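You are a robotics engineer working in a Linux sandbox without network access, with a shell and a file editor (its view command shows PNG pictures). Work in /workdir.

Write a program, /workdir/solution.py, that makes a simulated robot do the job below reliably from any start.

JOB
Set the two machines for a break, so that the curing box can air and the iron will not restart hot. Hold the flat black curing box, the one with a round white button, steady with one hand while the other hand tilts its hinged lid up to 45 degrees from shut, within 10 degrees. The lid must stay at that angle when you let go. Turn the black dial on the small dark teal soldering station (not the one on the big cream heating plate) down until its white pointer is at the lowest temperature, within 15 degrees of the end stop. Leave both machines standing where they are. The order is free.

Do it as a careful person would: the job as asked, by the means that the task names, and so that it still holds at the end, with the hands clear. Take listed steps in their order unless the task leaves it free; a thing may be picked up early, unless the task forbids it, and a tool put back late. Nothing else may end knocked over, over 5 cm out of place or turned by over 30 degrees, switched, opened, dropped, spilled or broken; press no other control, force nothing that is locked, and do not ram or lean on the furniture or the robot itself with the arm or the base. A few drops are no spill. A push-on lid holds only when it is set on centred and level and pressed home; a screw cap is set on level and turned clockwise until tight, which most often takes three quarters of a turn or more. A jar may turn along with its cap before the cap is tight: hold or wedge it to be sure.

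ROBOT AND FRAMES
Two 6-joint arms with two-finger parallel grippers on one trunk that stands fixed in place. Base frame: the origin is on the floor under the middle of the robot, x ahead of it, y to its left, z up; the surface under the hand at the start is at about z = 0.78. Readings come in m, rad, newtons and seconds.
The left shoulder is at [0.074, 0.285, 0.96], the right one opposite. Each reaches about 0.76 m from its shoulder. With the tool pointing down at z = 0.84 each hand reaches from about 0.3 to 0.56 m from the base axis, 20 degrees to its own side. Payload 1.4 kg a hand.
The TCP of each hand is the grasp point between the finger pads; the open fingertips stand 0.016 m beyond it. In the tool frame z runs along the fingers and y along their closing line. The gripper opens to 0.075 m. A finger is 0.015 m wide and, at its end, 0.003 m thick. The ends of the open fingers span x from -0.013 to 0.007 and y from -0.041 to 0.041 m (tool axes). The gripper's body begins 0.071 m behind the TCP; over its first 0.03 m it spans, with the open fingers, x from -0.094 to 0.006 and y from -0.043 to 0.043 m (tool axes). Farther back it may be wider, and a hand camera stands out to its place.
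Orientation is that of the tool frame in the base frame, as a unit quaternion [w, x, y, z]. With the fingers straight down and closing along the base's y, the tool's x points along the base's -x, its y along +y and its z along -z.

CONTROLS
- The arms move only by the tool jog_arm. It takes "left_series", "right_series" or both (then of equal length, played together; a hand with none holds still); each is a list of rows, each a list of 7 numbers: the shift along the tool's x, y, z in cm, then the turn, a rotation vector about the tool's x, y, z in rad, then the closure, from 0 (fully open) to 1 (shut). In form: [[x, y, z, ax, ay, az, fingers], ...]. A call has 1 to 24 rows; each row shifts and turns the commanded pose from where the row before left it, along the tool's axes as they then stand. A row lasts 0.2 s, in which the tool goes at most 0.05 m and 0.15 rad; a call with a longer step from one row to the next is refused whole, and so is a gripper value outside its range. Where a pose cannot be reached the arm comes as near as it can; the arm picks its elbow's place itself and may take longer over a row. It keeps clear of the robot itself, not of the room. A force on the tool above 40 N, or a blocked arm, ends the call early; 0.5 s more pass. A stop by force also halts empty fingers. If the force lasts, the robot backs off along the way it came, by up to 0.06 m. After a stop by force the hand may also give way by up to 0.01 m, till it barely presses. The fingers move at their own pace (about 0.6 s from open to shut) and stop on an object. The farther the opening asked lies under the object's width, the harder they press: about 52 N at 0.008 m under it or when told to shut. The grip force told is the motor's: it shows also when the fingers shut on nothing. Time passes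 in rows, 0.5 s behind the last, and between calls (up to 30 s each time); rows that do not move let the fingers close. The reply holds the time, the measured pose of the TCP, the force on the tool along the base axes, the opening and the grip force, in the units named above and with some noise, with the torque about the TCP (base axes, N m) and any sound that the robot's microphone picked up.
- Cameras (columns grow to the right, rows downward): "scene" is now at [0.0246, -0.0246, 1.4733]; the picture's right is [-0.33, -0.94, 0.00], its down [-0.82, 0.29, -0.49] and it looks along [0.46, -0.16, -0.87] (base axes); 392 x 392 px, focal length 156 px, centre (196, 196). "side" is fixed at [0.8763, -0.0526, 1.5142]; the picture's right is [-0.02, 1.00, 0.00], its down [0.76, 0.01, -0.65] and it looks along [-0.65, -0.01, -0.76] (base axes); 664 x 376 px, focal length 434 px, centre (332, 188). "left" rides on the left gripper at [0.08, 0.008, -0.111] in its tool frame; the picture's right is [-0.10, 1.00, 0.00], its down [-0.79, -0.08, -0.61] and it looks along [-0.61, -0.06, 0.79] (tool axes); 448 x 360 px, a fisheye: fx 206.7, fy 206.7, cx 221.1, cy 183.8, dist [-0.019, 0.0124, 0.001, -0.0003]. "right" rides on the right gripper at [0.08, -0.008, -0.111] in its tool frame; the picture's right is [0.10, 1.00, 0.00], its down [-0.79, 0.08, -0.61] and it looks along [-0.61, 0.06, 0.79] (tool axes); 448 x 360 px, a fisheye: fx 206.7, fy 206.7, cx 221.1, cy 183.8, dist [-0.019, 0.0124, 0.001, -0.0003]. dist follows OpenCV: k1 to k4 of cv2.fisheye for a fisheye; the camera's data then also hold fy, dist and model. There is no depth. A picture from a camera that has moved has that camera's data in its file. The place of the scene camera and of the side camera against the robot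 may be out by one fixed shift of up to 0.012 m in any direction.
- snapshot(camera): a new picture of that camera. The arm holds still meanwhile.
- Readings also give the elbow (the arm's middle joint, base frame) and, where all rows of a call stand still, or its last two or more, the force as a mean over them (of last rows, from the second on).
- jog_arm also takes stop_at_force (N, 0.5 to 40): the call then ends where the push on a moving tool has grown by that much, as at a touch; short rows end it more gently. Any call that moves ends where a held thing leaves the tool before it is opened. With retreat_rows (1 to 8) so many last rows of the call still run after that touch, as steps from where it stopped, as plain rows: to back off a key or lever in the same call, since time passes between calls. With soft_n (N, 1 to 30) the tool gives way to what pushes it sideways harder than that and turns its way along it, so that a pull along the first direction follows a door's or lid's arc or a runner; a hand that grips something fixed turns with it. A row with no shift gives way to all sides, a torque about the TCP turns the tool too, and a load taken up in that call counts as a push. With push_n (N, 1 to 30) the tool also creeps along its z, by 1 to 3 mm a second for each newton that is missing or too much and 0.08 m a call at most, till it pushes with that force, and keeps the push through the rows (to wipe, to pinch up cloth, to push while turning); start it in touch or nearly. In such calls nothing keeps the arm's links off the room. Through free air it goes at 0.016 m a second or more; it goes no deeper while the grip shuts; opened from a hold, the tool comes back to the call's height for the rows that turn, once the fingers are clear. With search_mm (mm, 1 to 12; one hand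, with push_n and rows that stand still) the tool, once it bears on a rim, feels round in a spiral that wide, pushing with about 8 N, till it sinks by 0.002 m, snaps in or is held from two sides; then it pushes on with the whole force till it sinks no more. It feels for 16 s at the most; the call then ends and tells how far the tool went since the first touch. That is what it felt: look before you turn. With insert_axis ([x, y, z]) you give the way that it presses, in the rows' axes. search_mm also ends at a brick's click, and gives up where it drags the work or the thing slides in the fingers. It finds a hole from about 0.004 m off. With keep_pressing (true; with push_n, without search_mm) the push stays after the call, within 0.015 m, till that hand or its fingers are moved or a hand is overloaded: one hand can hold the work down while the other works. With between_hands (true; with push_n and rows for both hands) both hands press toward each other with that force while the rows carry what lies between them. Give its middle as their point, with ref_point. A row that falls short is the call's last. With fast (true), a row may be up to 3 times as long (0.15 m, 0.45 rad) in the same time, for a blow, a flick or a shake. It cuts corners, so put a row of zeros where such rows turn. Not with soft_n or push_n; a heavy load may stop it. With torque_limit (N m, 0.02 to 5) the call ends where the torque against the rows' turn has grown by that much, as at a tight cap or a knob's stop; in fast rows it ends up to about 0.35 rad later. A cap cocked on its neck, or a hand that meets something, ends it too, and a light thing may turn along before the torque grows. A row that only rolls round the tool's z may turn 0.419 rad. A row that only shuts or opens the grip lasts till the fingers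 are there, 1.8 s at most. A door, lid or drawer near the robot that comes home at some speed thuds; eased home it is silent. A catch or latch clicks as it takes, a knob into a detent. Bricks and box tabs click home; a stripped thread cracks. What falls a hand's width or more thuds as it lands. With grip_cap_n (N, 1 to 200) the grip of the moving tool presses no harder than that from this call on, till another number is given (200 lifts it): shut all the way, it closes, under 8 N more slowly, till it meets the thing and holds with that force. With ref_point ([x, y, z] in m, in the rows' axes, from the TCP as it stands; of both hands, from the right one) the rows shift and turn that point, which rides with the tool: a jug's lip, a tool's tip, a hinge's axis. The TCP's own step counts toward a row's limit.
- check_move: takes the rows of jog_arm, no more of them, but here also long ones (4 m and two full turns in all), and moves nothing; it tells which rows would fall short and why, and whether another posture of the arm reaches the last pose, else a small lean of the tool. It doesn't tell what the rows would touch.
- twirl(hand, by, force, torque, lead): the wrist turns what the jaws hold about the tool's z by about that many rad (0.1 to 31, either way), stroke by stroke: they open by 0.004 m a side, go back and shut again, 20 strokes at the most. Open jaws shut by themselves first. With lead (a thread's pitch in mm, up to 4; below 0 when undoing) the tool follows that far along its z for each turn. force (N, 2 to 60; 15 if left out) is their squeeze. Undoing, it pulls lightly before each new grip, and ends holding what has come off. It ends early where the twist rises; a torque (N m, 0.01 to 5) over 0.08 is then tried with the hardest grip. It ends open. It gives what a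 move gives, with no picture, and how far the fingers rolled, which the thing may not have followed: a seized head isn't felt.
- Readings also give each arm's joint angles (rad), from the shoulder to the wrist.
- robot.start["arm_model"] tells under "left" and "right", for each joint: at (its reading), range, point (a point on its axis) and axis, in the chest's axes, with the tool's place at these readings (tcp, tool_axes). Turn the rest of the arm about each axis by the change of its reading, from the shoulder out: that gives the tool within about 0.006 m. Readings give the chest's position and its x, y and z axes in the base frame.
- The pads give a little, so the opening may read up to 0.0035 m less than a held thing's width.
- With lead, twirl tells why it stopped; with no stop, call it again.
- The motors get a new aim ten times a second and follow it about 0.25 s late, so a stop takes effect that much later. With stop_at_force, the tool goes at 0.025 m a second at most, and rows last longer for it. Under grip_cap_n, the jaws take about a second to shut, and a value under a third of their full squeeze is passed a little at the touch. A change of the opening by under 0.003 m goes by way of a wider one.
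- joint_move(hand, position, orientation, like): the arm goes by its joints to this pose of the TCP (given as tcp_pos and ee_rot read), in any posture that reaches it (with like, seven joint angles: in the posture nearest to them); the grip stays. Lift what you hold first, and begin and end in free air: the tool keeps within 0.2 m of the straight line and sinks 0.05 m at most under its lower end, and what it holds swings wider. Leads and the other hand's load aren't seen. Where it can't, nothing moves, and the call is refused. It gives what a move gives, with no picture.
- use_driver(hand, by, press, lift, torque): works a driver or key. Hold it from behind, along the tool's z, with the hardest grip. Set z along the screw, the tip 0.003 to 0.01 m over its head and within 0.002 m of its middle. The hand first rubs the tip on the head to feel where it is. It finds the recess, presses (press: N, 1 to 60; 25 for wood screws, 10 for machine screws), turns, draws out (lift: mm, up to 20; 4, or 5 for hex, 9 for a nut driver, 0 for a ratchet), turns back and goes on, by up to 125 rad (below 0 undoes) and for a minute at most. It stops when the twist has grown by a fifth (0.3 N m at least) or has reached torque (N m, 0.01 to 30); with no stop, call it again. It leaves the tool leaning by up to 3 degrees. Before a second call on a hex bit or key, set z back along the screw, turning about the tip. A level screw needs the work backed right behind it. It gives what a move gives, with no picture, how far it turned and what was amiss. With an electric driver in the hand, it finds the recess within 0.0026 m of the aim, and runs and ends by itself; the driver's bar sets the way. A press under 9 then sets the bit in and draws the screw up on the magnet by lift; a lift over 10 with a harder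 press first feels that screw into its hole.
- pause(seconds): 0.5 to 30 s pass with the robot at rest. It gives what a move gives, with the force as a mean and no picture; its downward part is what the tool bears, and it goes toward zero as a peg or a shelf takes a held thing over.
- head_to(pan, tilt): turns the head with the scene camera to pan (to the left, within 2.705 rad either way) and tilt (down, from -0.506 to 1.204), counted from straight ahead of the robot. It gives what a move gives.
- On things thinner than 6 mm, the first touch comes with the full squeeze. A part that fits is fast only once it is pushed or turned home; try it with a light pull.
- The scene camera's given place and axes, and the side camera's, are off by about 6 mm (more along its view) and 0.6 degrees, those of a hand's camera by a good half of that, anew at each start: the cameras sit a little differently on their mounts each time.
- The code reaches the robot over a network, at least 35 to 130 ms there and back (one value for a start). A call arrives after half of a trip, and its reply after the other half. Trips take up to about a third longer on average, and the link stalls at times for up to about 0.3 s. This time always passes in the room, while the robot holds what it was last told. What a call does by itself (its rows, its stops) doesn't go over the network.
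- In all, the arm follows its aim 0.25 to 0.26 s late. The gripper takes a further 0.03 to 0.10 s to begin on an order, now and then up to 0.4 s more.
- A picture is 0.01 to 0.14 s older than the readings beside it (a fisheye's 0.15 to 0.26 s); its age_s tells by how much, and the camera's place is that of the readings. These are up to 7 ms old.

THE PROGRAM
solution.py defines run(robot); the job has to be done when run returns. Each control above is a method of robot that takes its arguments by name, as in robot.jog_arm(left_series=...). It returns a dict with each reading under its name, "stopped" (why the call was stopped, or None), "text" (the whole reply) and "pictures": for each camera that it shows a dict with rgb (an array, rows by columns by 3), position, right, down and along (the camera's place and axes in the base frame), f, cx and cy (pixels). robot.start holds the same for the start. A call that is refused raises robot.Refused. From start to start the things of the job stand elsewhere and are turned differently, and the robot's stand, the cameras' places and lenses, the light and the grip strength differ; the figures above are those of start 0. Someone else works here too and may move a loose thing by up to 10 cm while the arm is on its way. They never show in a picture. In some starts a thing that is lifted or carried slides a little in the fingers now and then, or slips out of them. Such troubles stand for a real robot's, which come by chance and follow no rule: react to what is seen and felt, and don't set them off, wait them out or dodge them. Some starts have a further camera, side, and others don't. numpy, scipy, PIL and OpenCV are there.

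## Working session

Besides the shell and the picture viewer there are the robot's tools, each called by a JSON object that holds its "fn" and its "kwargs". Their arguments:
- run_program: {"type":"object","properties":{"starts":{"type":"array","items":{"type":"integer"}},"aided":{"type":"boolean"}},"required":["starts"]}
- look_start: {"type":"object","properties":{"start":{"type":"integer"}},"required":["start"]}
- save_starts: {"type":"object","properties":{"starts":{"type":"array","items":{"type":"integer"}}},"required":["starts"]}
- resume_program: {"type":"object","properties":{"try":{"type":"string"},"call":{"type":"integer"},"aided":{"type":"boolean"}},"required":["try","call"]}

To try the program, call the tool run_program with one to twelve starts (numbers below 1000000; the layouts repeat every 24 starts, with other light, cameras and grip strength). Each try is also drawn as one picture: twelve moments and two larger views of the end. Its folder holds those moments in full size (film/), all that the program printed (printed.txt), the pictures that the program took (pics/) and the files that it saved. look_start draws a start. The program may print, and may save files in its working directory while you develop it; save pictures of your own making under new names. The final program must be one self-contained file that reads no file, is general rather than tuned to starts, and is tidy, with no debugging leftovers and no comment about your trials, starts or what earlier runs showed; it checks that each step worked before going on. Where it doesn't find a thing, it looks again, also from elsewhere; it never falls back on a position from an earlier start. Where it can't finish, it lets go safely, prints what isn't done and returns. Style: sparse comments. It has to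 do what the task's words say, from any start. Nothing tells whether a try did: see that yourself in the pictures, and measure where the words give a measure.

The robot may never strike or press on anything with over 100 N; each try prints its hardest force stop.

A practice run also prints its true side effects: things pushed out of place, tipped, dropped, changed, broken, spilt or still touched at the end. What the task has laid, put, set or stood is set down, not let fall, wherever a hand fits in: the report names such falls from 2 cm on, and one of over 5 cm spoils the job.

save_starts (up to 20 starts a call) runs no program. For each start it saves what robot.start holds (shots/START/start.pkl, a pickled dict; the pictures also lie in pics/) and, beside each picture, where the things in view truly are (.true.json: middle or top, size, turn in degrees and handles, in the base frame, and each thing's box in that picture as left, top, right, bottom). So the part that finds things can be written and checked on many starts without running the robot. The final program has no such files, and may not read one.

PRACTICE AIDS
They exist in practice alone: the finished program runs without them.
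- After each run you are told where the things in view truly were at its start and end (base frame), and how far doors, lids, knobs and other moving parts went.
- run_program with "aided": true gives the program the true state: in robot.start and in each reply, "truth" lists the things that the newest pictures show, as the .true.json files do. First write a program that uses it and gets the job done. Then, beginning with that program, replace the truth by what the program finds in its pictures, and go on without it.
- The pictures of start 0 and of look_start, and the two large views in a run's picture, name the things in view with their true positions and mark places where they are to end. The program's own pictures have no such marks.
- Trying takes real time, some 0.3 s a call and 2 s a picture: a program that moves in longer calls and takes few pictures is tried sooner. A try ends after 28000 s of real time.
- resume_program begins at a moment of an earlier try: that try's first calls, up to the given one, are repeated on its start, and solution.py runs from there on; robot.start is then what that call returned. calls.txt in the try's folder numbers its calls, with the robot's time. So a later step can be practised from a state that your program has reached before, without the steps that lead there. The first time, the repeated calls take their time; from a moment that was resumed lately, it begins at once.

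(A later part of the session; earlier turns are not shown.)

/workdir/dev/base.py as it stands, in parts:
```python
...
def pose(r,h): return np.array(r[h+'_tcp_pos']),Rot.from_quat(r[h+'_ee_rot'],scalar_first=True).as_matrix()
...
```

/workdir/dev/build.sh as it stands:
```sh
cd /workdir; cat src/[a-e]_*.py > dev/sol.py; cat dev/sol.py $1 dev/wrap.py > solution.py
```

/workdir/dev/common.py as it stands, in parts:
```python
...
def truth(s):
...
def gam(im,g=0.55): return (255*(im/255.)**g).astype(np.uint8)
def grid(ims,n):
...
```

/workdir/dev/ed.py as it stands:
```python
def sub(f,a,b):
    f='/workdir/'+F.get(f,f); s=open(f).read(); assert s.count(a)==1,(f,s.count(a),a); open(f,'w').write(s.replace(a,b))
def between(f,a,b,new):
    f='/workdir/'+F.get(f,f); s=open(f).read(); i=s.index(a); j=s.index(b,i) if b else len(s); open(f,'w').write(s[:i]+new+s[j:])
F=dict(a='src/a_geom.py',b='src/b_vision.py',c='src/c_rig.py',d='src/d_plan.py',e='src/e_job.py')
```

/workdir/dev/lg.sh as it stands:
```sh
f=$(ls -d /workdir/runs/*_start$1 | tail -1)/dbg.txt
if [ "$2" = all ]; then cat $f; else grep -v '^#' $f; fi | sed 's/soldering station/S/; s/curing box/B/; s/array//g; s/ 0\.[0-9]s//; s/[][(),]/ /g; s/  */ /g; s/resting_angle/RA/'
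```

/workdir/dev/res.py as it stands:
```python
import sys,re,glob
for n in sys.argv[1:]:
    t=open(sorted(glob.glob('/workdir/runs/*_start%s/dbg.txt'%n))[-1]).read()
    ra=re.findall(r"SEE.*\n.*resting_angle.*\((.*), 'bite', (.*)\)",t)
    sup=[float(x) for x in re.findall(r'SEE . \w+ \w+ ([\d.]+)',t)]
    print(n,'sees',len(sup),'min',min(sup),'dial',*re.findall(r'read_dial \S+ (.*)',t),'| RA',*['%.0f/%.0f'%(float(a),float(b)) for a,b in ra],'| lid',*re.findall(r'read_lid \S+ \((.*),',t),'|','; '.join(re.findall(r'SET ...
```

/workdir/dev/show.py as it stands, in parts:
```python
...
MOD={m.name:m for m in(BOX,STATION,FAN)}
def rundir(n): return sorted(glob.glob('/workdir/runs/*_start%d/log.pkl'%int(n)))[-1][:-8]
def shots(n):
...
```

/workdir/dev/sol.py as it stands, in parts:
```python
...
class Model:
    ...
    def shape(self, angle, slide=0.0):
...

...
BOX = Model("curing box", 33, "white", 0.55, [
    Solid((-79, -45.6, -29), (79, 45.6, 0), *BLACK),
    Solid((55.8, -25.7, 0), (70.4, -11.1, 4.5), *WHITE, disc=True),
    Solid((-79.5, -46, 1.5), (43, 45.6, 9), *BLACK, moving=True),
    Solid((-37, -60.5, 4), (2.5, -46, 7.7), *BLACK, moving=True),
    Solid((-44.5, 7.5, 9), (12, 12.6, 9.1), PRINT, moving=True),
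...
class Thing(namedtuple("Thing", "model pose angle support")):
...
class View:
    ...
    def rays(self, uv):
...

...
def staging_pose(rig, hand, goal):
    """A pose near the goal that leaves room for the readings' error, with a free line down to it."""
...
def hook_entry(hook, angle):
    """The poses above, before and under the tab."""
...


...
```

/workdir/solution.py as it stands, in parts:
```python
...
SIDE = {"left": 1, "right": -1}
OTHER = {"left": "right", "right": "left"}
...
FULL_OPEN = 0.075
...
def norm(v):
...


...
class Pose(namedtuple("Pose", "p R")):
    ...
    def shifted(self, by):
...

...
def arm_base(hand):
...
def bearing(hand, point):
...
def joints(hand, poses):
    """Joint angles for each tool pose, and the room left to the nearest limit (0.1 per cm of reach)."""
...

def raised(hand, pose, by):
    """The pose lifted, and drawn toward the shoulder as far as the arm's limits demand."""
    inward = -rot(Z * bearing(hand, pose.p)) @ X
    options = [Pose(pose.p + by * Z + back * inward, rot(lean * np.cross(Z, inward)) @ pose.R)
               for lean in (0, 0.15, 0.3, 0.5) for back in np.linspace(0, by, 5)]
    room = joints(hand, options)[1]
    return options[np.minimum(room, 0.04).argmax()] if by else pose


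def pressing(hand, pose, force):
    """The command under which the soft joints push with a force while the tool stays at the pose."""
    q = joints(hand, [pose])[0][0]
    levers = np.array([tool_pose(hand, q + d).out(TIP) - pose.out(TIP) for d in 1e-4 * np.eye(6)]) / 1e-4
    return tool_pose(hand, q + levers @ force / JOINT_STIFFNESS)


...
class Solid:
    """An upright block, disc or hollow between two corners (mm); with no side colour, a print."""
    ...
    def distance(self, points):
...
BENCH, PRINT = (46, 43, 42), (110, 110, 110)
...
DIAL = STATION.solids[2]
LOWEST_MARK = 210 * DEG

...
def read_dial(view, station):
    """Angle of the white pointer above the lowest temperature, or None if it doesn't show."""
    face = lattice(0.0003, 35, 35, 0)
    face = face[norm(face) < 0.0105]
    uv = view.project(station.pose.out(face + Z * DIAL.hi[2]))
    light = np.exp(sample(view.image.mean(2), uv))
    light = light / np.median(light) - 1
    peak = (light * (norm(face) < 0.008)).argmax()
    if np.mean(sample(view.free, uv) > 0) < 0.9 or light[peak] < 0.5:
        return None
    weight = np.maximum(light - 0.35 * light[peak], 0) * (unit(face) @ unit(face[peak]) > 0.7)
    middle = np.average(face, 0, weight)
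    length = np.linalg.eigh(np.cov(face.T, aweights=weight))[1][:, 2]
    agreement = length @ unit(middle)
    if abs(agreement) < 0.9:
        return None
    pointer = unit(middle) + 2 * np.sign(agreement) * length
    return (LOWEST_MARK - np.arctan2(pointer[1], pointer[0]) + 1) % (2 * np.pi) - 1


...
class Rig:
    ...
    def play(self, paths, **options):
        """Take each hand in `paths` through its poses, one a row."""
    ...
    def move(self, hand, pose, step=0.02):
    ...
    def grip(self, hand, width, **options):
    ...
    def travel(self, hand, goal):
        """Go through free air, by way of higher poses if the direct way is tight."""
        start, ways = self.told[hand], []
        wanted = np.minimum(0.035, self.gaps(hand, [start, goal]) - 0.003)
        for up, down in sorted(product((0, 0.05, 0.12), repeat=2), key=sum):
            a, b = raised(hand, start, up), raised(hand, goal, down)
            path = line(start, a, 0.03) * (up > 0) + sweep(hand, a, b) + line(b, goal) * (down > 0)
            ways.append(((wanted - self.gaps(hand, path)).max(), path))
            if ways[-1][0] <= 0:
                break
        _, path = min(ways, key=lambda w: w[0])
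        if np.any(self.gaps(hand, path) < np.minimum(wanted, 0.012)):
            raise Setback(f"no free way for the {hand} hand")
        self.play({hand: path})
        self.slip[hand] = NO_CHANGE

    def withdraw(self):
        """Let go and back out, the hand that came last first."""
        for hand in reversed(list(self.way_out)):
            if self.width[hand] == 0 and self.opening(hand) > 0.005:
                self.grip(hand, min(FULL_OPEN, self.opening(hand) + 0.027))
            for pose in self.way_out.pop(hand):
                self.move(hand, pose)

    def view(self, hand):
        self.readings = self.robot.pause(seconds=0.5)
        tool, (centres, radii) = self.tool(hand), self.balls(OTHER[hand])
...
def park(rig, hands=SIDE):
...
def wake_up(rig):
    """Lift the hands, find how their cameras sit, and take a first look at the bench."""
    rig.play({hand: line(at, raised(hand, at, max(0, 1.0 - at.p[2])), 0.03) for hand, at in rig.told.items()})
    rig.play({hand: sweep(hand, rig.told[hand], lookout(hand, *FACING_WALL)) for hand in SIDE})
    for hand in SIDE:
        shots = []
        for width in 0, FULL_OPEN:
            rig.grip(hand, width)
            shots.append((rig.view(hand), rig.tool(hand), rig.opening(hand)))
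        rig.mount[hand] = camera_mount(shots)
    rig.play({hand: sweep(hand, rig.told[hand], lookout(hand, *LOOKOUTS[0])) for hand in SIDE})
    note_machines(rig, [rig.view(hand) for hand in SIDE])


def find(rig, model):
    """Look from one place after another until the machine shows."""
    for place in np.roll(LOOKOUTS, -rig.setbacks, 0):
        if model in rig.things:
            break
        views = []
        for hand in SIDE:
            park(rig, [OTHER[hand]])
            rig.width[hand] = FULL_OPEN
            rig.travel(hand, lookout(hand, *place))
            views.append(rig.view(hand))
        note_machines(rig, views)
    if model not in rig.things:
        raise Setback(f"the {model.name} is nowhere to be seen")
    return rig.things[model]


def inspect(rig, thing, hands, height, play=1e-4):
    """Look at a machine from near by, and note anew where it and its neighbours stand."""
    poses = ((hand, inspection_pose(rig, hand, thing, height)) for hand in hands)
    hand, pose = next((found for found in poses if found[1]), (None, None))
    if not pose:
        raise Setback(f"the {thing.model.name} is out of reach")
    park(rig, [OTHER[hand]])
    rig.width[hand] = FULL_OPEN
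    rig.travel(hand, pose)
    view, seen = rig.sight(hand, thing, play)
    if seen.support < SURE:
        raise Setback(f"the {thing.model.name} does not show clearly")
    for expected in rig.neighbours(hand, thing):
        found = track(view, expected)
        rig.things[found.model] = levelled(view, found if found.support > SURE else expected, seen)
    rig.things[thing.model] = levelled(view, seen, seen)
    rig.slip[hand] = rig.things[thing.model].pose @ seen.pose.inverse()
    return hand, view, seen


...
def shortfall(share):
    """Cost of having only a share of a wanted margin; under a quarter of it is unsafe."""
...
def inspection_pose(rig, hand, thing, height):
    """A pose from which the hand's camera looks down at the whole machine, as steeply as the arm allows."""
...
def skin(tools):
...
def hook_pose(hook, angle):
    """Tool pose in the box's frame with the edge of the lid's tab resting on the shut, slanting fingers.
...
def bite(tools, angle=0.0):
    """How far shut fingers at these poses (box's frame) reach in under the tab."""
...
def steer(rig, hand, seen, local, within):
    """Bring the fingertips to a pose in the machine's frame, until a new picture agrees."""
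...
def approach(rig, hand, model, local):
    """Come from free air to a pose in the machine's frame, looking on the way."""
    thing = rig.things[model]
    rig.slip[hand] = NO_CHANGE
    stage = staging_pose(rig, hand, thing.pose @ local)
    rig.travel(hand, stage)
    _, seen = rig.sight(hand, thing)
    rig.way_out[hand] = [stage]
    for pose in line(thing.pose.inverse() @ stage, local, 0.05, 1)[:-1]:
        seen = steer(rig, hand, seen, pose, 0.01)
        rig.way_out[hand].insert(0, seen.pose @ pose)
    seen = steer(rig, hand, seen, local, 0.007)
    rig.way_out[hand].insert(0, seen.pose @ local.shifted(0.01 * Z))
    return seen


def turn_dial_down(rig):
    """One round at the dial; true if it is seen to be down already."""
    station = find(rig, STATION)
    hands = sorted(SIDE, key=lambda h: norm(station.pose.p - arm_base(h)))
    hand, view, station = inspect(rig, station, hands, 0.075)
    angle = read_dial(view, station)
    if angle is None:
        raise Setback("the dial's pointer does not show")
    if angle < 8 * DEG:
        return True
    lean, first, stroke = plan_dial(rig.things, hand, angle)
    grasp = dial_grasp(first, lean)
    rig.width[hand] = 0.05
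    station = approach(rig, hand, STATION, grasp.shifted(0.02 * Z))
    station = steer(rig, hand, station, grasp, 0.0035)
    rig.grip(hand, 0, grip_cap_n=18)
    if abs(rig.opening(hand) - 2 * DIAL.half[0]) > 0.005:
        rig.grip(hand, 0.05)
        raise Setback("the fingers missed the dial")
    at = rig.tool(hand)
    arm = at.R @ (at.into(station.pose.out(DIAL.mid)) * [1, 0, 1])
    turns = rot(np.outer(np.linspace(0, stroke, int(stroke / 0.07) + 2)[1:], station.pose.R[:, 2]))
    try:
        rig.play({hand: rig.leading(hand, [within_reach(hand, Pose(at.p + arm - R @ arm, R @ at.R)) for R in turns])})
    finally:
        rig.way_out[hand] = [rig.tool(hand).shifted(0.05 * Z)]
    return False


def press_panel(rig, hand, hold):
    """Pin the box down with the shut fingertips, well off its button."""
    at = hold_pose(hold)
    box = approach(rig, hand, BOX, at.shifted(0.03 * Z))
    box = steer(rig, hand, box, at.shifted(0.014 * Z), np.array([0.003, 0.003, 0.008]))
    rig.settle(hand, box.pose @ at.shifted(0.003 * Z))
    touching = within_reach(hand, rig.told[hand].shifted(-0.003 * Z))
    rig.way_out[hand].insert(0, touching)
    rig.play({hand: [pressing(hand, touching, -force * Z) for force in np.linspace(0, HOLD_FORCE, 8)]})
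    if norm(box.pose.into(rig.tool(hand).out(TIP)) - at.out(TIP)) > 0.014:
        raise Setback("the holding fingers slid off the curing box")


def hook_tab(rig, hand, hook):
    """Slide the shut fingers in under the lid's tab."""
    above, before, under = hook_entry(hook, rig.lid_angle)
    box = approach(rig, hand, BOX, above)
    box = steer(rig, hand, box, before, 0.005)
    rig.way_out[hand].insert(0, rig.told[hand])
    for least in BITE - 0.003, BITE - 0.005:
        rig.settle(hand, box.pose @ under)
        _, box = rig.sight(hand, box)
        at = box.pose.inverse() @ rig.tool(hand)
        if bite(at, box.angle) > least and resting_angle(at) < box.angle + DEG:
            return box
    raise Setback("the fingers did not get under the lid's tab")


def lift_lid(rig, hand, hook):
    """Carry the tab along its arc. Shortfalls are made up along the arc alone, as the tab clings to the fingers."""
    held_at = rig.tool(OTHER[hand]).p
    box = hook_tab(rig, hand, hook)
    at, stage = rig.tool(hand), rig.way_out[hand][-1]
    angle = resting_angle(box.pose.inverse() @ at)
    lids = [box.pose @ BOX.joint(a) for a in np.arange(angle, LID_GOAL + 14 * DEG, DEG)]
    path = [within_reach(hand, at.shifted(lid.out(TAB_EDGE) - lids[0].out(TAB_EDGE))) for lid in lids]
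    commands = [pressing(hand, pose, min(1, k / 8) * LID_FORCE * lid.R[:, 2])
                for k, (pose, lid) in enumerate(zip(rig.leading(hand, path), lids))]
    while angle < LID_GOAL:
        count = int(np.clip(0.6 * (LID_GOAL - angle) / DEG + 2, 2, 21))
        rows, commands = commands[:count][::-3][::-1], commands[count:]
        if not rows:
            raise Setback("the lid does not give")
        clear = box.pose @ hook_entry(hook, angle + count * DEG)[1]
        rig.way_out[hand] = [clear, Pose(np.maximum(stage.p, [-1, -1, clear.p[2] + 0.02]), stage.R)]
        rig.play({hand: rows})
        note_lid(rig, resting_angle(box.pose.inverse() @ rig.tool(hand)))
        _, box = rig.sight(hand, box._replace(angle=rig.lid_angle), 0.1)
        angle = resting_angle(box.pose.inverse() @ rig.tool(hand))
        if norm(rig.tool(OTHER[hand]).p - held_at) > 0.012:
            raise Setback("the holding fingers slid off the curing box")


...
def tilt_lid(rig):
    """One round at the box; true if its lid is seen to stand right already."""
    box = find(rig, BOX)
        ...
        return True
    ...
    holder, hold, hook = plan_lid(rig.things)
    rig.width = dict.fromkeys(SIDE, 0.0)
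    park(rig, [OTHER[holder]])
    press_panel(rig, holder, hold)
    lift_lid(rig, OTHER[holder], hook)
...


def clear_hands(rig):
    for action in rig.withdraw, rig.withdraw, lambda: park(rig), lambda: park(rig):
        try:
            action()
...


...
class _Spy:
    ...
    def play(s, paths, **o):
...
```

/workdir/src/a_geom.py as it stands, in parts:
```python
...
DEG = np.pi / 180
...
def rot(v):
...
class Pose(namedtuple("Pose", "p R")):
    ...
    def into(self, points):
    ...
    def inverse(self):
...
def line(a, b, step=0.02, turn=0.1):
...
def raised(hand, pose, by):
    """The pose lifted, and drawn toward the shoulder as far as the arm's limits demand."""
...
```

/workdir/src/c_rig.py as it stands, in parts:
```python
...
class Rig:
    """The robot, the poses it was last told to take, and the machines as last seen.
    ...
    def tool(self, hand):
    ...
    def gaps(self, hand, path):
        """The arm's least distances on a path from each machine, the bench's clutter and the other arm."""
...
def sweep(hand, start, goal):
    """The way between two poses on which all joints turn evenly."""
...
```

View /workdir/dev/out/a.png

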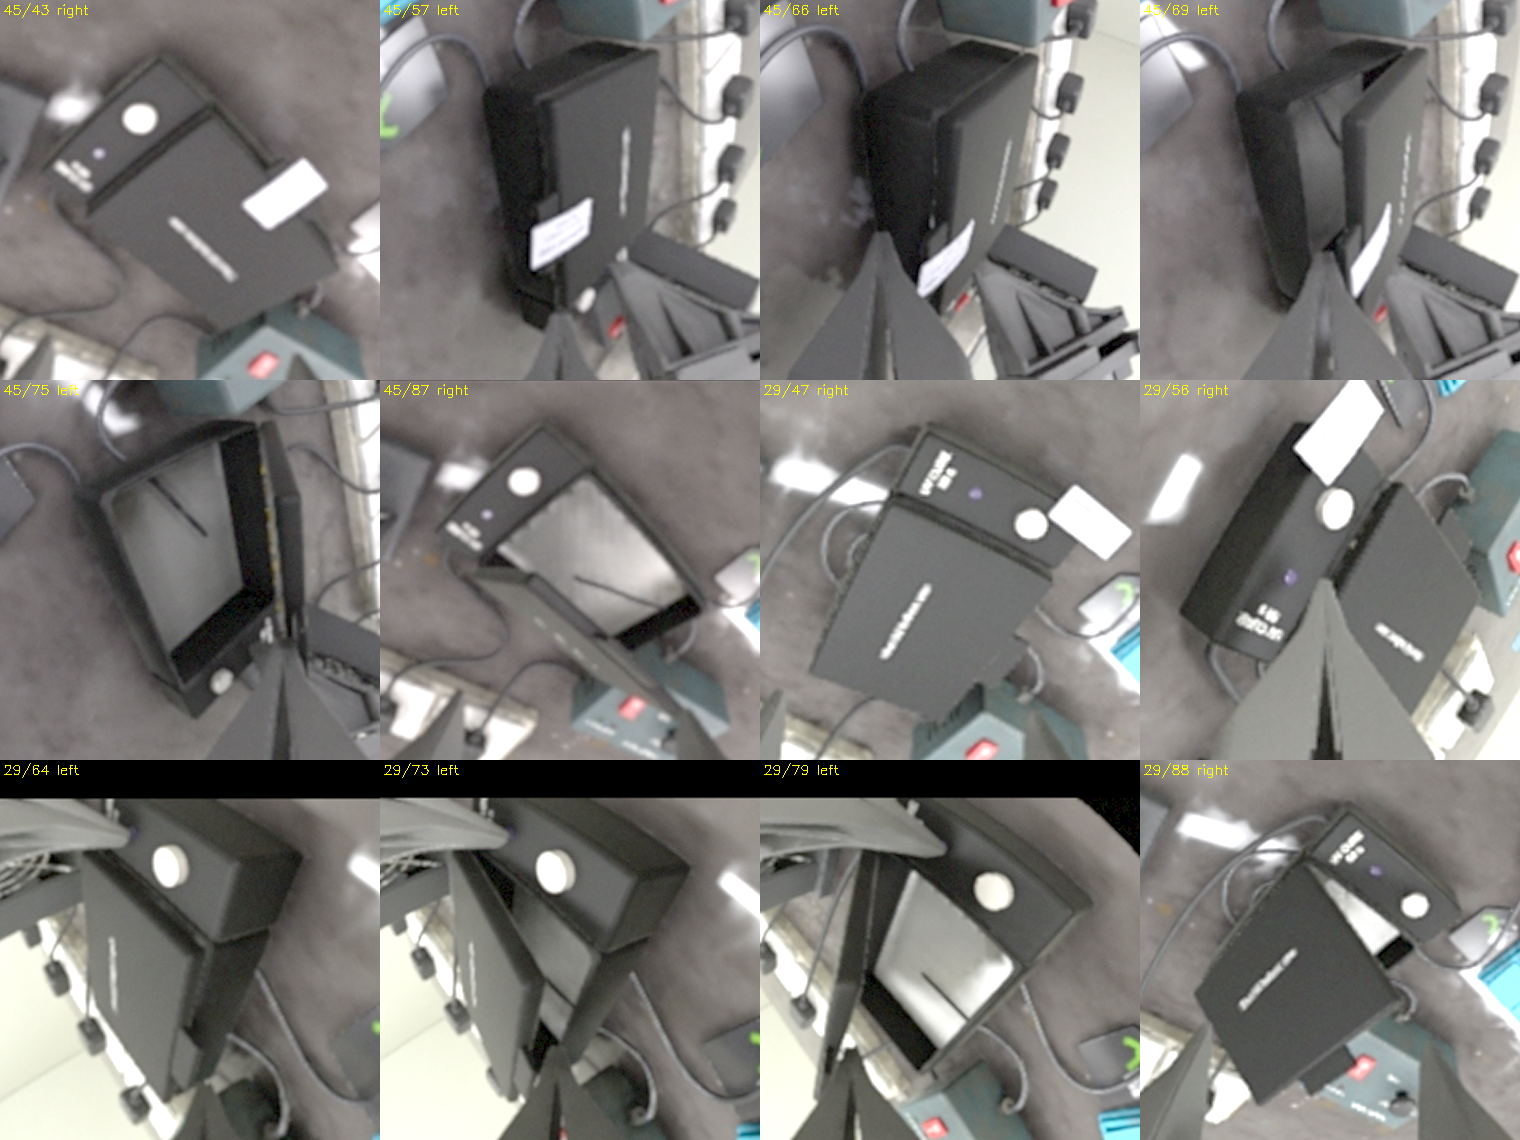

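```bash
cd /workdir/dev && python - <<'E'
from show import *
ims=[gam(d['pic']['rgb'],.55)[:,:,::-1] for d in shots(45) if d['k'] in (72,75,78,87)]+[gam(d['pic']['rgb'],.55)[:,:,::-1] for d in shots(29) if d['k'] in (61,88)]
cv2.imwrite('out/a.png',grid(ims,3))
print(truth(21)['paper warranty label'])
L=pickle.load(open(rundir(26)+'/log.pkl','rb'))
class R: start=L[0][2]
g=Rig(R); k=0
for name,kw,r in L[1:]:
    if name=='plan': g.things={MOD[n]:Thing(MOD[n],Pose(*p),0.,1) for n,p in kw['things'].items()}; plan=kw['plan']
    if name=='seen' and g.things: g.slip['right']=g.things[BOX].pose@Pose(kw['p'],kw['R']).inverse()
    if r is None: continue
    k+=1
    if 'left_tcp_pos' in r: g.readings=r
    if k==60: break
g.width=dict(left=0,right=0); g.told['left']=g.tool('left'); st=staging_pose(g,'left',g.things[BOX].pose@hook_entry(plan[2],0)[0])
print(st.p,[m.name for m in g.things],g.gaps('left',[st]))
for up,down in (0,0),(0,.05),(0,.12),(.12,.12):
    a,b=raised('left',g.told['left'],up),raised('left',st,down); P=sweep('left',a,b)+line(b,st); print(b.p,g.gaps('left',P),[int(1000*g.gaps('left',[p])[-1]) for p in P])
E
```

```text
{'name': 'paper warranty label', 'centre': [0.497, -0.042, 0.823], 'corners': [[0.518, -0.036, 0.823], [0.48, -0.028, 0.82], [0.475, -0.048, 0.821], [0.514, -0.056, 0.823]], 'top_z': 0.824, 'own_corners': [[0.518, -0.036, 0.823], [0.48, -0.028, 0.82], [0.475, -0.048, 0.821], [0.514, -0.056, 0.823]], 'lies_open': 1.0, 'box': [327, 265, 339, 284], 'cams': ['side', 'scene', 'right', 'left']}
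[ 0.313 -0.192  0.861] ['curing box', 'soldering station', 'fume fan'] [0.044 0.307 0.216 0.049 0.044]
[ 0.313 -0.192  0.861] [0.04  0.159 0.181 0.049 0.008] [367, 342, 315, 288, 260, 231, 203, 175, 149, 126, 104, 87, 65, 42, 27, 11, 7, 19, 43, 43]
[ 0.313 -0.192  0.911] [ 0.044  0.181  0.199  0.049 -0.012] [368, 342, 316, 288, 261, 233, 205, 179, 155, 132, 110, 83, 55, 32, 4, -11, -9, 11, 21, 31, 43]
[ 0.313 -0.192  0.981] [ 0.044  0.215  0.216  0.049 -0.02 ] [369, 346, 322, 298, 273, 246, 220, 195, 169, 142, 115, 91, 70, 46, 16, -6, -17, -20, -3, 0, 6, 17, 29, 43]
[ 0.313 -0.192  0.981] [ 0.044  0.25   0.216  0.049 -0.022] [417, 391, 364, 337, 308, 280, 251, 223, 195, 166, 135, 107, 83, 59, 39, 17, -3, -22, -20, -3, 0, 6, 17, 29, 43]
```

View /workdir/dev/out/a.png

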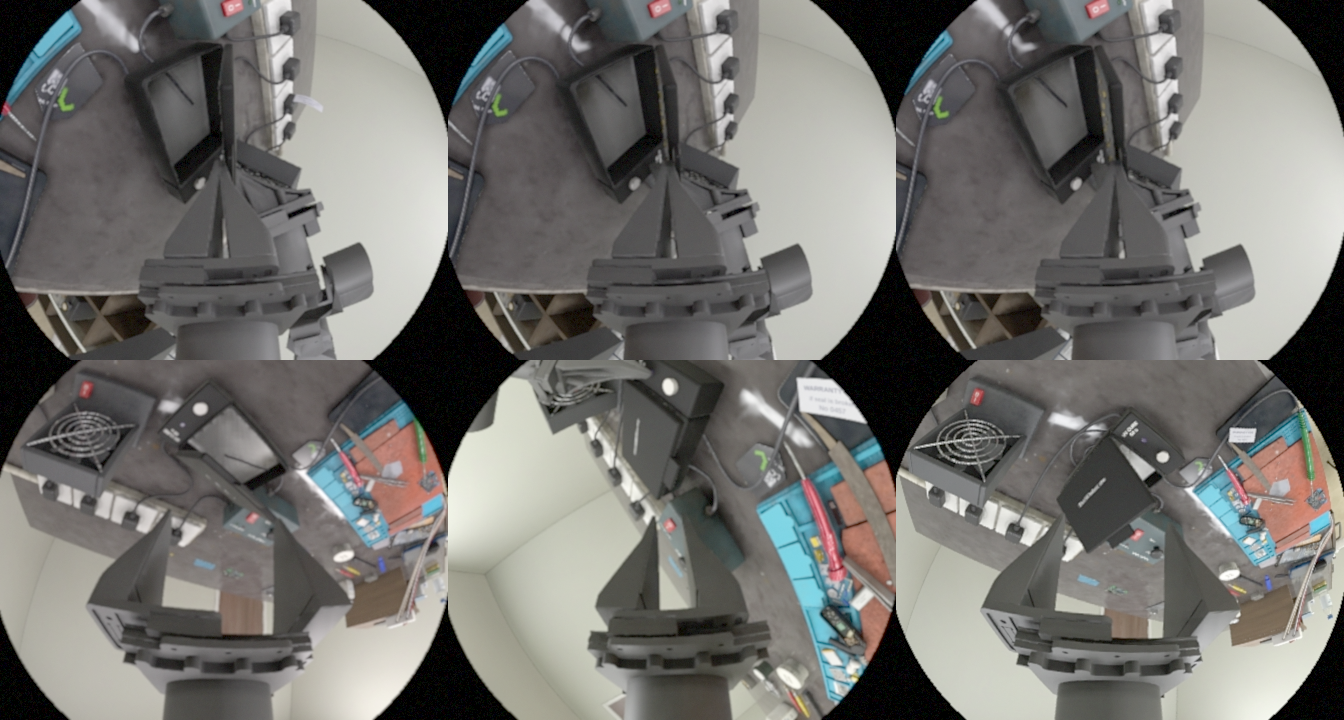

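```bash
cd /workdir/dev && python - <<'E'
from show import *
S={d['k']:d for d in shots(29)}
for k,uv in (88,(347,75)),(61,(375,38)):
    v=S[k]['view']; r=v.rays(np.array(uv,float)); t=S[k]['seen']; o=t.pose.into(v.pos); d=r@t.pose.R; p=o+d*(-.026-o[2])/d[2]
    c,y=((.55,-.047),177) if k==88 else ((.536,-.058),-171)
    print(k,p,(rot(Z*y*DEG)@p)[:2]+c)
S={d['k']:d for d in shots(45)}
v=S[72]['view']; print(v.pos,v.rays(np.array([309.,102])),S[72]['pic'].get('age_s'))
import os; print(sorted(os.listdir(rundir(45)+'/film')))
ims=[]
for n,box in (29,None),(45,None):
    F=sorted(glob.glob(rundir(n)+'/film/*.png'))
    for f in F[6:10]:
        im=cv2.imread(f); print(im.shape); h,w=im.shape[:2]; ims.append(cv2.resize(gam(im[h//4:h//4+h//3,w//3:w//3+h//3],.6),(330,330),interpolation=cv2.INTER_CUBIC))
cv2.imwrite('out/a.png',grid(ims,4))
E
bash lg.sh 45 all | grep -A22 '^#64' | cut -c1-120
```

```text
88 [ 0.16  -0.081 -0.026] [0.394 0.042]
61 [ 0.121 -0.112 -0.026] [0.399 0.034]
[0.463 0.082 0.936] [ 0.73  -0.654 -0.197] 0.192
['00_0s.png', '01_11s.png', '02_16s.png', '03_30s.png', '04_44s.png', '05_55s.png', '06_68s.png', '07_82s.png', '08_94s.png', '09_106s.png', '10_112s.png', '11_119s.png']
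(400, 640, 3)
(400, 640, 3)
(400, 640, 3)
(400, 640, 3)
(400, 640, 3)
(400, 640, 3)
(400, 640, 3)
(400, 640, 3)
#64 t=90.3 l n=3 0.484 -0.028 0.8 err -1. -1.1 4.4 -0.6 -0.5 0.1 F -2.0 1.3 1.4 w 0.0 
 #66 SEE l B 0.49 0.542 -0.066 0.811 d 2.1 1. 0.1 -0.1 0. 0.4 ang 0.0 tcp -16.9 -55.5 -16.6 
 RA -6.7 'bite' 8.1 
 RA -6.7 'bite' 8.1 
#67 t=93.7 l n=7 0.49 -0.034 0.853 err -5.8 3.4 -14.1 1.2 1.5 0. F -0.8 0.4 -3.6 w 0.0 
 RA 11.9 'bite' 10.2 
 #69 SEE l B 0.54 0.544 -0.066 0.81 d 1.6 -0.5 -0.7 -0.8 -1.2 -0.5 ang 12.4 tcp -17.2 -55.5 20. 
 RA 12.4 'bite' 8.6 
#70 t=97.1 l n=7 0.505 -0.039 0.889 err -4.8 2.6 -13.6 1. 1.6 0.3 F -1.5 -0.2 -5.2 w 0.0 
 RA 34.4 'bite' 11.4 
 #72 SEE l B 0.53 0.544 -0.066 0.809 d 0.3 0. -1.2 -0.3 1.8 -0.9 ang 33.4 tcp -16. -40.3 56.6 
 RA 33.6 'bite' 9.4 
#73 t=99.8 l n=3 0.513 -0.041 0.897 err -4.8 1.6 -9.5 0.9 0.9 0.2 F -3.3 3.3 -1.8 w 0.0 
 RA 41.6 'bite' 9.6 
 #75 SEE l B 0.59 0.543 -0.065 0.809 d -0.7 0.8 -0. 0. -1.6 0.8 ang 43.1 tcp -16.1 -28.5 69.6 
 RA 43.2 'bite' 11.4 
#76 t=102.0 l n=1 0.517 -0.041 0.894 err -3.4 0.6 -1. 0.2 0.4 0.2 F -3.2 2.3 1.4 w 0.0 
 RA 47.4 'bite' 11.1 
 #78 SEE l B 0.58 0.543 -0.066 0.808 d -0.6 -0.6 -0.8 0.1 -0. 0.6 ang 47.3 tcp -17.2 -23. 76.2 
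 RA 48.1 'bite' 11.0 
#79 t=104.4 l n=2 0.488 -0.027 0.887 err -1.2 1.9 -5.8 0.6 0.6 0.1 F 5.7 -5.6 -1.1 w 0.0 
#80 t=105.6 l n=3 0.443 -0.008 0.907 err 0.6 1.4 -6.6 0.6 0.3 -0.1 F 1.8 -1.0 -1.6 w 0.0 
#81 t=106.7 r n=3 0.526 -0.134 0.822 err 2.8 2.1 8.6 0.7 -0.9 0.1 F -3.5 -0.8 2.9 w 0.0 
```

View /workdir/dev/out/a.png

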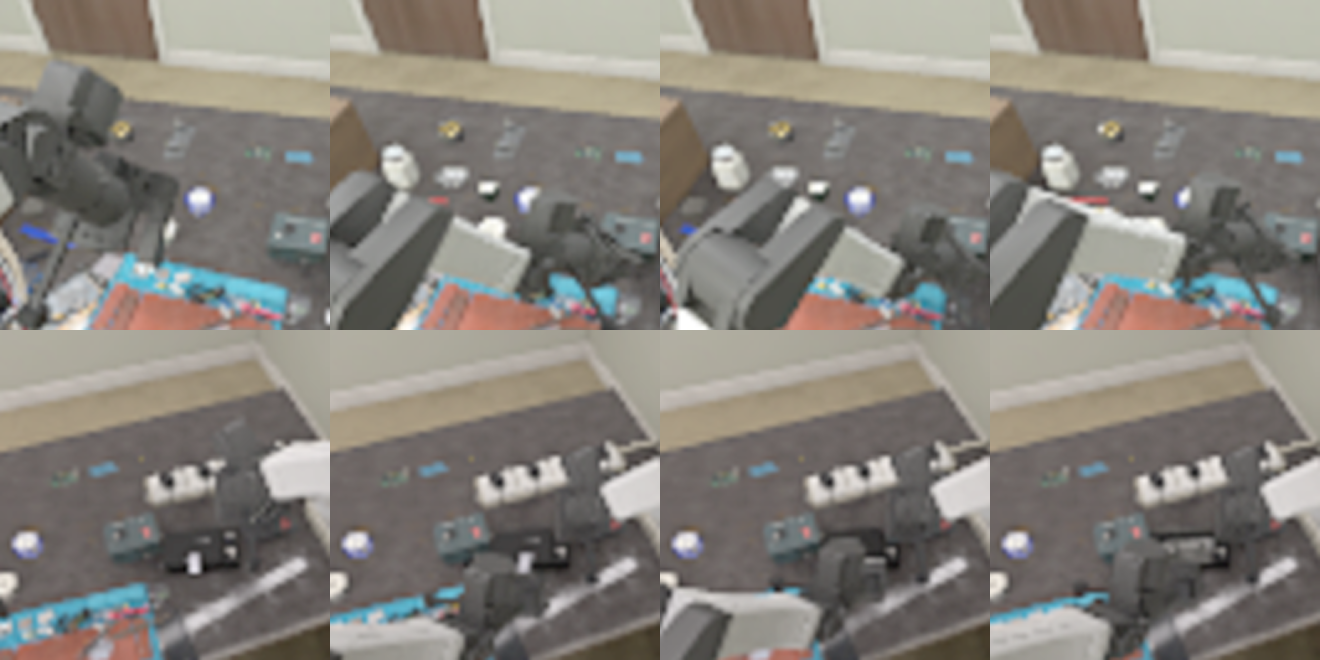

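```bash
cd /workdir/dev && python - <<'E'
from ed import *
between('a','def raised(','def pressing','''def raised(hand, pose, by, back=0.0):
    """The pose lifted, and drawn toward the shoulder by `back` or as far as the arm's limits demand."""
    inward = -rot(Z * bearing(hand, pose.p)) @ X
    options = [Pose(pose.p + by * Z + (back + more) * inward, rot(lean * np.cross(Z, inward)) @ pose.R)
               for lean in (0, 0.15, 0.3, 0.5) for more in np.linspace(0, by, 5)]
    room = joints(hand, options)[1]
    return options[np.minimum(room, 0.04).argmax()] if by else pose


''')
sub('c','''        for up, down in sorted(product((0, 0.05, 0.12), repeat=2), key=sum):
            a, b = raised(hand, start, up), raised(hand, goal, down)
            path = line(start, a, 0.03) * (up > 0) + sweep(hand, a, b) + line(b, goal) * (down > 0)
''','''        detours = (0, 0), (0.05, 0), (0.02, 0.07), (0.12, 0), (0.03, 0.15)
        for first, last in sorted(product(detours, repeat=2), key=np.sum):
            a, b = raised(hand, start, *first), raised(hand, goal, *last)
            path = line(start, a, 0.03) * any(first) + sweep(hand, a, b) + line(b, goal) * any(last)
''')
sub('c','by way of higher poses if','by way of higher or nearer poses if')
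sub('c','''                self.move(hand, pose)

    def view''','''                self.move(hand, pose)
            self.move(hand, staging_pose(self, hand, self.told[hand]))

    def view''')
sub('c','''    park(rig, [OTHER[hand]])
    rig.width[hand] = FULL_OPEN
    rig.travel(hand, pose)
''','''    rig.travel(hand, pose)
    rig.grip(hand, FULL_OPEN)
''')
sub('c','''    poses = ((hand, inspection_pose(''','''    park(rig)
    poses = ((hand, inspection_pose(''')
sub('c','''    rig.play({hand: line(at, raised(hand, at, max(0, 1.0 - at.p[2])), 0.03) for hand, at in rig.told.items()})
''','''    for hand, at in list(rig.told.items()):
        cramped = max(0, 0.3 - norm((at.p - arm_base(hand))[:2]))
        if at.p[2] < 0.98:
            rig.move(hand, raised(hand, at, 1.0 - at.p[2], -cramped))
''')
sub('b','face + Z * DIAL.hi[2]','face + Z * POINTER_Z')
sub('b','LOWEST_MARK = 210 * DEG','POINTER_Z, LOWEST_MARK = 0.0178, 210 * DEG')
between('e','    rig.way_out[hand] = [stage]\n','def turn_dial_down','''    rig.way_out[hand] = []
    for pose in line(thing.pose.inverse() @ stage, local, 0.05, 1)[:-1]:
        seen = steer(rig, hand, seen, pose, 0.01)
    return steer(rig, hand, seen, local, 0.007)


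''')
sub('e','''    station = steer(rig, hand, station, grasp, 0.0035)''','''    rig.way_out[hand] = [rig.told[hand].shifted(0.01 * Z)]
    station = steer(rig, hand, station, grasp, 0.0035)''')
sub('e','rig.tool(hand).shifted(0.05 * Z)','rig.tool(hand).shifted(0.04 * Z)')
sub('e','rig.way_out[hand].insert(0, touching)','rig.way_out[hand] = [touching, touching.shifted(0.04 * Z)]')
sub('e','''    box = steer(rig, hand, box, before, 0.005)
''','''    rig.way_out[hand] = [box.pose @ above.shifted(0.01 * Z)]
    box = steer(rig, hand, box, before, 0.005)
''')
sub('e','at, stage = rig.tool(hand), rig.way_out[hand][-1]','at = rig.tool(hand)')
between('e','        clear = box.pose @ hook_entry','        rig.play({hand: rows})','''        rig.way_out[hand] = [box.pose @ hook_entry(hook, angle + count * DEG)[1].shifted(-0.01 * Y)]
''')
sub('e','''    rig.width = dict.fromkeys(SIDE, 0.0)
    park(rig, [OTHER[holder]])
''','''    for hand in SIDE:
        rig.grip(hand, 0)
    park(rig, [OTHER[holder]])
''')
E
cat > x1.py <<'E'

_pl = plan_lid
def plan_lid(things):
    h, a, k = _pl(things)
    for aside in np.arange(-0.005, -0.04, -0.001):
        k[3] = aside
        s = skin(hook_pose(k, 0))
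        if s[(s[:, 1] > -0.072) & (s[:, 2] > 0.002), 0].max() < -0.028: break
    print(k, bite(hook_pose(k, 0)))
    return h, a, k
def run(robot):
    rig = Rig(robot); wake_up(rig)
    try: tilt_lid(rig)
    except Setback as e: print(e)
    clear_hands(rig)
E
bash build.sh dev/x1.py; sed -i 's|+ 2, 2, 21))|+ 2, 2, 21 if angle < 0 else 6))|' ../solution.py; sed -i 's/min(sup)/min(sup+[1])/' res.py
```

```text
(no output)
```

{"fn": "run_program", "kwargs": {"starts": [45], "aided": true}}

```text
start 45: the program ran to its end; ended at 80 s after 61 calls; force stops 0; side effects: none; picture: runs/010_start45/film.png
truly, at the start (base frame, m): UV curing box middle [0.538, -0.068, 0.799], turned -106.0 degrees; curing box lid middle [0.542, -0.051, 0.819], turned to -0.0 degrees (shut 0.0, open 100.0); temperature dial middle [0.614, 0.083, 0.839], turned to 70.0 degrees (shut 0.0, open 240.0); heating plate dial middle [0.355, -0.365, 0.836], turned to 0.0 degrees (shut 0.0, open 240.0); charging board middle [0.353, 0.414, 0.781], turned -28.0 degrees; white supply lead middle [0.401, 0.53, 0.844]; tan supply lead middle [0.415, 0.528, 0.845]; red supply lead middle [0.388, 0.54, 0.832]; beige supply lead middle [0.409, 0.538, 0.84]; loudspeaker module middle [0.396, 0.446, 0.785], turned -28.0 degrees; heating plate switch middle [0.358, -0.432, 0.827], turned to -12.0 degrees (shut -12.0, open 12.0); copper heat spreader middle [0.388, 0.457, 0.78], turned -12.0 degrees; long rubber block middle [0.417, 0.375, 0.787], turned 0.0 degrees; scorched rubber block middle [0.409, 0.345, 0.787], turned 0.0 degrees; blue phone mainboard middle [0.325, 0.27, 0.79], turned -73.0 degrees; phone back cover middle [0.398, 0.469, 0.784], turned -121.0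 degrees
truly, at the end (base frame, m): UV curing box middle [0.538, -0.068, 0.799], turned -106.0 degrees; curing box lid middle [0.542, -0.051, 0.819], turned to -0.0 degrees (shut 0.0, open 100.0); temperature dial middle [0.614, 0.083, 0.839], turned to 70.0 degrees (shut 0.0, open 240.0); heating plate dial middle [0.355, -0.365, 0.836], turned to 0.0 degrees (shut 0.0, open 240.0); blue phone mainboard middle [0.325, 0.27, 0.79], turned -73.0 degrees; red soldering pad middle [0.372, 0.22, 0.785], turned -92.0 degrees; tweezers arm middle [0.411, 0.173, 0.793], turned to -0.0 degrees (shut 0.0, open 5.0); tin heat shield middle [0.392, 0.173, 0.788], turned -90.0 degrees; silicone work mat middle [0.414, 0.234, 0.784], turned -92.0 degrees; curved tweezers middle [0.413, 0.182, 0.792], turned -55.0 degrees; soldering iron middle [0.321, 0.153, 0.795], turned -101.0 degrees; white earbud middle [0.47, 0.269, 0.791], turned -102.0 degrees; scorched rubber block middle [0.409, 0.345, 0.787], turned 0.0 degrees; heating plate switch middle [0.358, -0.432, 0.827], turned to -12.0 degrees (shut -12.0, open 12.0); small lithium cell middle [0.441, 0.169, 0.79], turned -140.0 degrees; opened neckband module middle [0.478, 0.216, 0.791], turned -57.0 degrees
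truly, parts that move: curing box lid turns from 0 (shut) to 100 (open) degrees: -0 at the start, -0 to -0 on the way, -0 at the end; temperature dial turns from 0 (shut) to 240 (open) degrees: 70 at the start, 70 to 70 on the way, 70 at the end; heating plate dial turns from 0 (shut) to 240 (open) degrees: 0 at the start, 0 to 0 on the way, 0 at the end; heating plate switch turns from -12 (shut) to 12 (open) degrees: -12 at the start, -12 to -12 on the way, -12 at the end; curing box button slides from 0 (shut) to 2 (open) mm: -0 at the start, -0 to -0 on the way, -0 at the end; tweezers arm turns from 0 (shut) to 5 (open) degrees: -0 at the start, -0 to -0 on the way, -0 at the end; fan rotor turns from 0 (shut) to 360 (open) degrees: -0 at the start, -0 to -0 on the way, -0 at the end; soldering station switch turns from -12 (shut) to 12 (open) degrees: -12 at the start, -12 to -12 on the way, -12 at the end
[ 1.216  0.953  1.336 -0.025] 0.002328283983589939
the fingers did not get under the lid's tab
```

```bash
cd /workdir/dev && cat > x1.py <<'E'

_hc = hook_cost
LAB = Solid((-26, -69, 4), (-2, -27, 11), PRINT, PRINT)
def hook_cost(things, hand, hooks):
    c, b = _hc(things, hand, hooks)
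    return c + 3 * shortfall(LAB.distance(skin(hook_pose(hooks, 0))).min(1) / 0.008), b
def run(robot):
    rig = Rig(robot); wake_up(rig)
    try: tilt_lid(rig)
    except Setback as e: print(e)
    clear_hands(rig)
    robot.snapshot(camera="scene")
E
bash build.sh dev/x1.py; sed -i 's|+ 2, 2, 21))|+ 2, 2, 21 if angle < 0 else 6))|; s|        rig.play({hand: rows})|&; rig.robot.snapshot(camera="scene")|' ../solution.py
```

```text
(no output)
```

{"fn": "run_program", "kwargs": {"starts": [45], "aided": true}}

```text
start 45: the program ran to its end; ended at 73 s after 50 calls; force stops 0; side effects: none; picture: runs/011_start45/film.png
truly, at the start (base frame, m): UV curing box middle [0.538, -0.068, 0.799], turned -106.0 degrees; curing box lid middle [0.542, -0.051, 0.819], turned to -0.0 degrees (shut 0.0, open 100.0); temperature dial middle [0.614, 0.083, 0.839], turned to 70.0 degrees (shut 0.0, open 240.0); heating plate dial middle [0.355, -0.365, 0.836], turned to 0.0 degrees (shut 0.0, open 240.0); charging board middle [0.353, 0.414, 0.781], turned -28.0 degrees; white supply lead middle [0.401, 0.53, 0.844]; tan supply lead middle [0.415, 0.528, 0.845]; red supply lead middle [0.388, 0.54, 0.832]; beige supply lead middle [0.409, 0.538, 0.84]; loudspeaker module middle [0.396, 0.446, 0.785], turned -28.0 degrees; heating plate switch middle [0.358, -0.432, 0.827], turned to -12.0 degrees (shut -12.0, open 12.0); copper heat spreader middle [0.388, 0.457, 0.78], turned -12.0 degrees; long rubber block middle [0.417, 0.375, 0.787], turned 0.0 degrees; scorched rubber block middle [0.409, 0.345, 0.787], turned 0.0 degrees; blue phone mainboard middle [0.325, 0.27, 0.79], turned -73.0 degrees; phone back cover middle [0.398, 0.469,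 0.784], turned -121.0 degrees
truly, at the end (base frame, m): UV curing box middle [0.538, -0.068, 0.799], turned -105.0 degrees; curing box lid middle [0.541, -0.051, 0.819], turned to -0.0 degrees (shut 0.0, open 100.0); temperature dial middle [0.614, 0.083, 0.839], turned to 70.0 degrees (shut 0.0, open 240.0); heating plate dial middle [0.355, -0.365, 0.836], turned to 0.0 degrees (shut 0.0, open 240.0); blue phone mainboard middle [0.325, 0.27, 0.79], turned -73.0 degrees; red soldering pad middle [0.372, 0.22, 0.785], turned -92.0 degrees; tweezers arm middle [0.411, 0.173, 0.793], turned to -0.0 degrees (shut 0.0, open 5.0); tin heat shield middle [0.392, 0.173, 0.788], turned -90.0 degrees; silicone work mat middle [0.414, 0.234, 0.784], turned -92.0 degrees; curved tweezers middle [0.413, 0.182, 0.792], turned -55.0 degrees; soldering iron middle [0.321, 0.153, 0.795], turned -101.0 degrees; white earbud middle [0.47, 0.269, 0.791], turned -102.0 degrees; scorched rubber block middle [0.409, 0.345, 0.787], turned 0.0 degrees; heating plate switch middle [0.358, -0.432, 0.827], turned to -12.0 degrees (shut -12.0, open 12.0); small lithium cell middle [0.441, 0.169, 0.79], turned -140.0 degrees; opened neckband module middle [0.478, 0.216, 0.791], turned -57.0 degrees
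truly, parts that move: curing box lid turns from 0 (shut) to 100 (open) degrees: -0 at the start, -0 to -0 on the way, -0 at the end; temperature dial turns from 0 (shut) to 240 (open) degrees: 70 at the start, 70 to 70 on the way, 70 at the end; heating plate dial turns from 0 (shut) to 240 (open) degrees: 0 at the start, 0 to 0 on the way, 0 at the end; heating plate switch turns from -12 (shut) to 12 (open) degrees: -12 at the start, -12 to -12 on the way, -12 at the end; curing box button slides from 0 (shut) to 2 (open) mm: -0 at the start, -0 to -0 on the way, -0 at the end; tweezers arm turns from 0 (shut) to 5 (open) degrees: -0 at the start, -0 to -0 on the way, -0 at the end; fan rotor turns from 0 (shut) to 360 (open) degrees: -0 at the start, -0 to -0 on the way, -0 at the end; soldering station switch turns from -12 (shut) to 12 (open) degrees: -12 at the start, -12 to -12 on the way, -12 at the end
lost sight of the curing box
```

```bash
cd /workdir/dev && python res.py 45; bash lg.sh 45 | grep plan_lid; cat > lab.py <<'E'
from show import *
L=pickle.load(open(rundir(sys.argv[1])+'/log.pkl','rb')); k=-1; last=None
for name,kw,r in L:
    if r is None: continue
    k+=1
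    T={t['name']:t for t in r.get('truth') or []}
    if name=='snapshot' and 'paper warranty label' in T:
        l=T['paper warranty label']; s=str((l['centre'],l['own_corners'][0],l['own_corners'][1]))
        if s!=last: print(k,s,{a:b for a,b in T.get('curing box lid',{}).items() if a in('angle','value','at','now','turned_to')})
        last=s
E
python lab.py 45
```

```text
45 sees 5 min 0.42 dial | RA | lid 0.3 | lost sight of the curing box
 plan_lid 8.3s 'right' 2.31 0.675 1.812 0.066 0.014 0.697 0.997 -1.156 -0.012 
24 ([0.497, -0.042, 0.823], [0.518, -0.036, 0.823], [0.48, -0.028, 0.82]) {'now': -0.0}
40 ([0.498, -0.042, 0.825], [0.518, -0.033, 0.825], [0.478, -0.032, 0.822]) {'now': -0.0}
43 ([0.498, -0.042, 0.825], [0.518, -0.033, 0.826], [0.478, -0.032, 0.822]) {'now': -0.0}
```

```bash
cd /workdir/dev && bash lg.sh 45 | tail -9; python show.py 45 37 40 43 46
```

```text
 #32 SEE r B 0.51 0.542 -0.068 0.815 d -0.2 -0.8 0. -0.4 0.2 -0.3 ang 0.0 tcp 64.4 14.7 33.5 
 #35 SEE r B 0.51 0.539 -0.065 0.817 d -2.6 3. 2. 1.1 1. 0.7 ang 0.0 tcp 64.7 15.3 20.1 
 staging_pose -0.025 0. 0.025 
 detect 'B' 0.546 -0.068 0.803 -110 0.42 
 #40 SEE l B 0.42 0.546 -0.068 0.803 d 3.2 -11.2 -10. 1.4 0.5 -2.9 ang 0.0 tcp -40. -106.3 52.4 
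 detect None
SETBACK lost sight of the B
 staging_pose -0.025 0. 0.025 
 staging_pose 0. 0. 0.025 
[(4, 'l'), (7, 'l'), (10, 'r'), (13, 'r'), (16, 'l'), (18, 'r'), (24, 'r'), (29, 'r'), (32, 'r'), (35, 'r'), (40, 'l'), (43, 'l'), (50, 's')]
```

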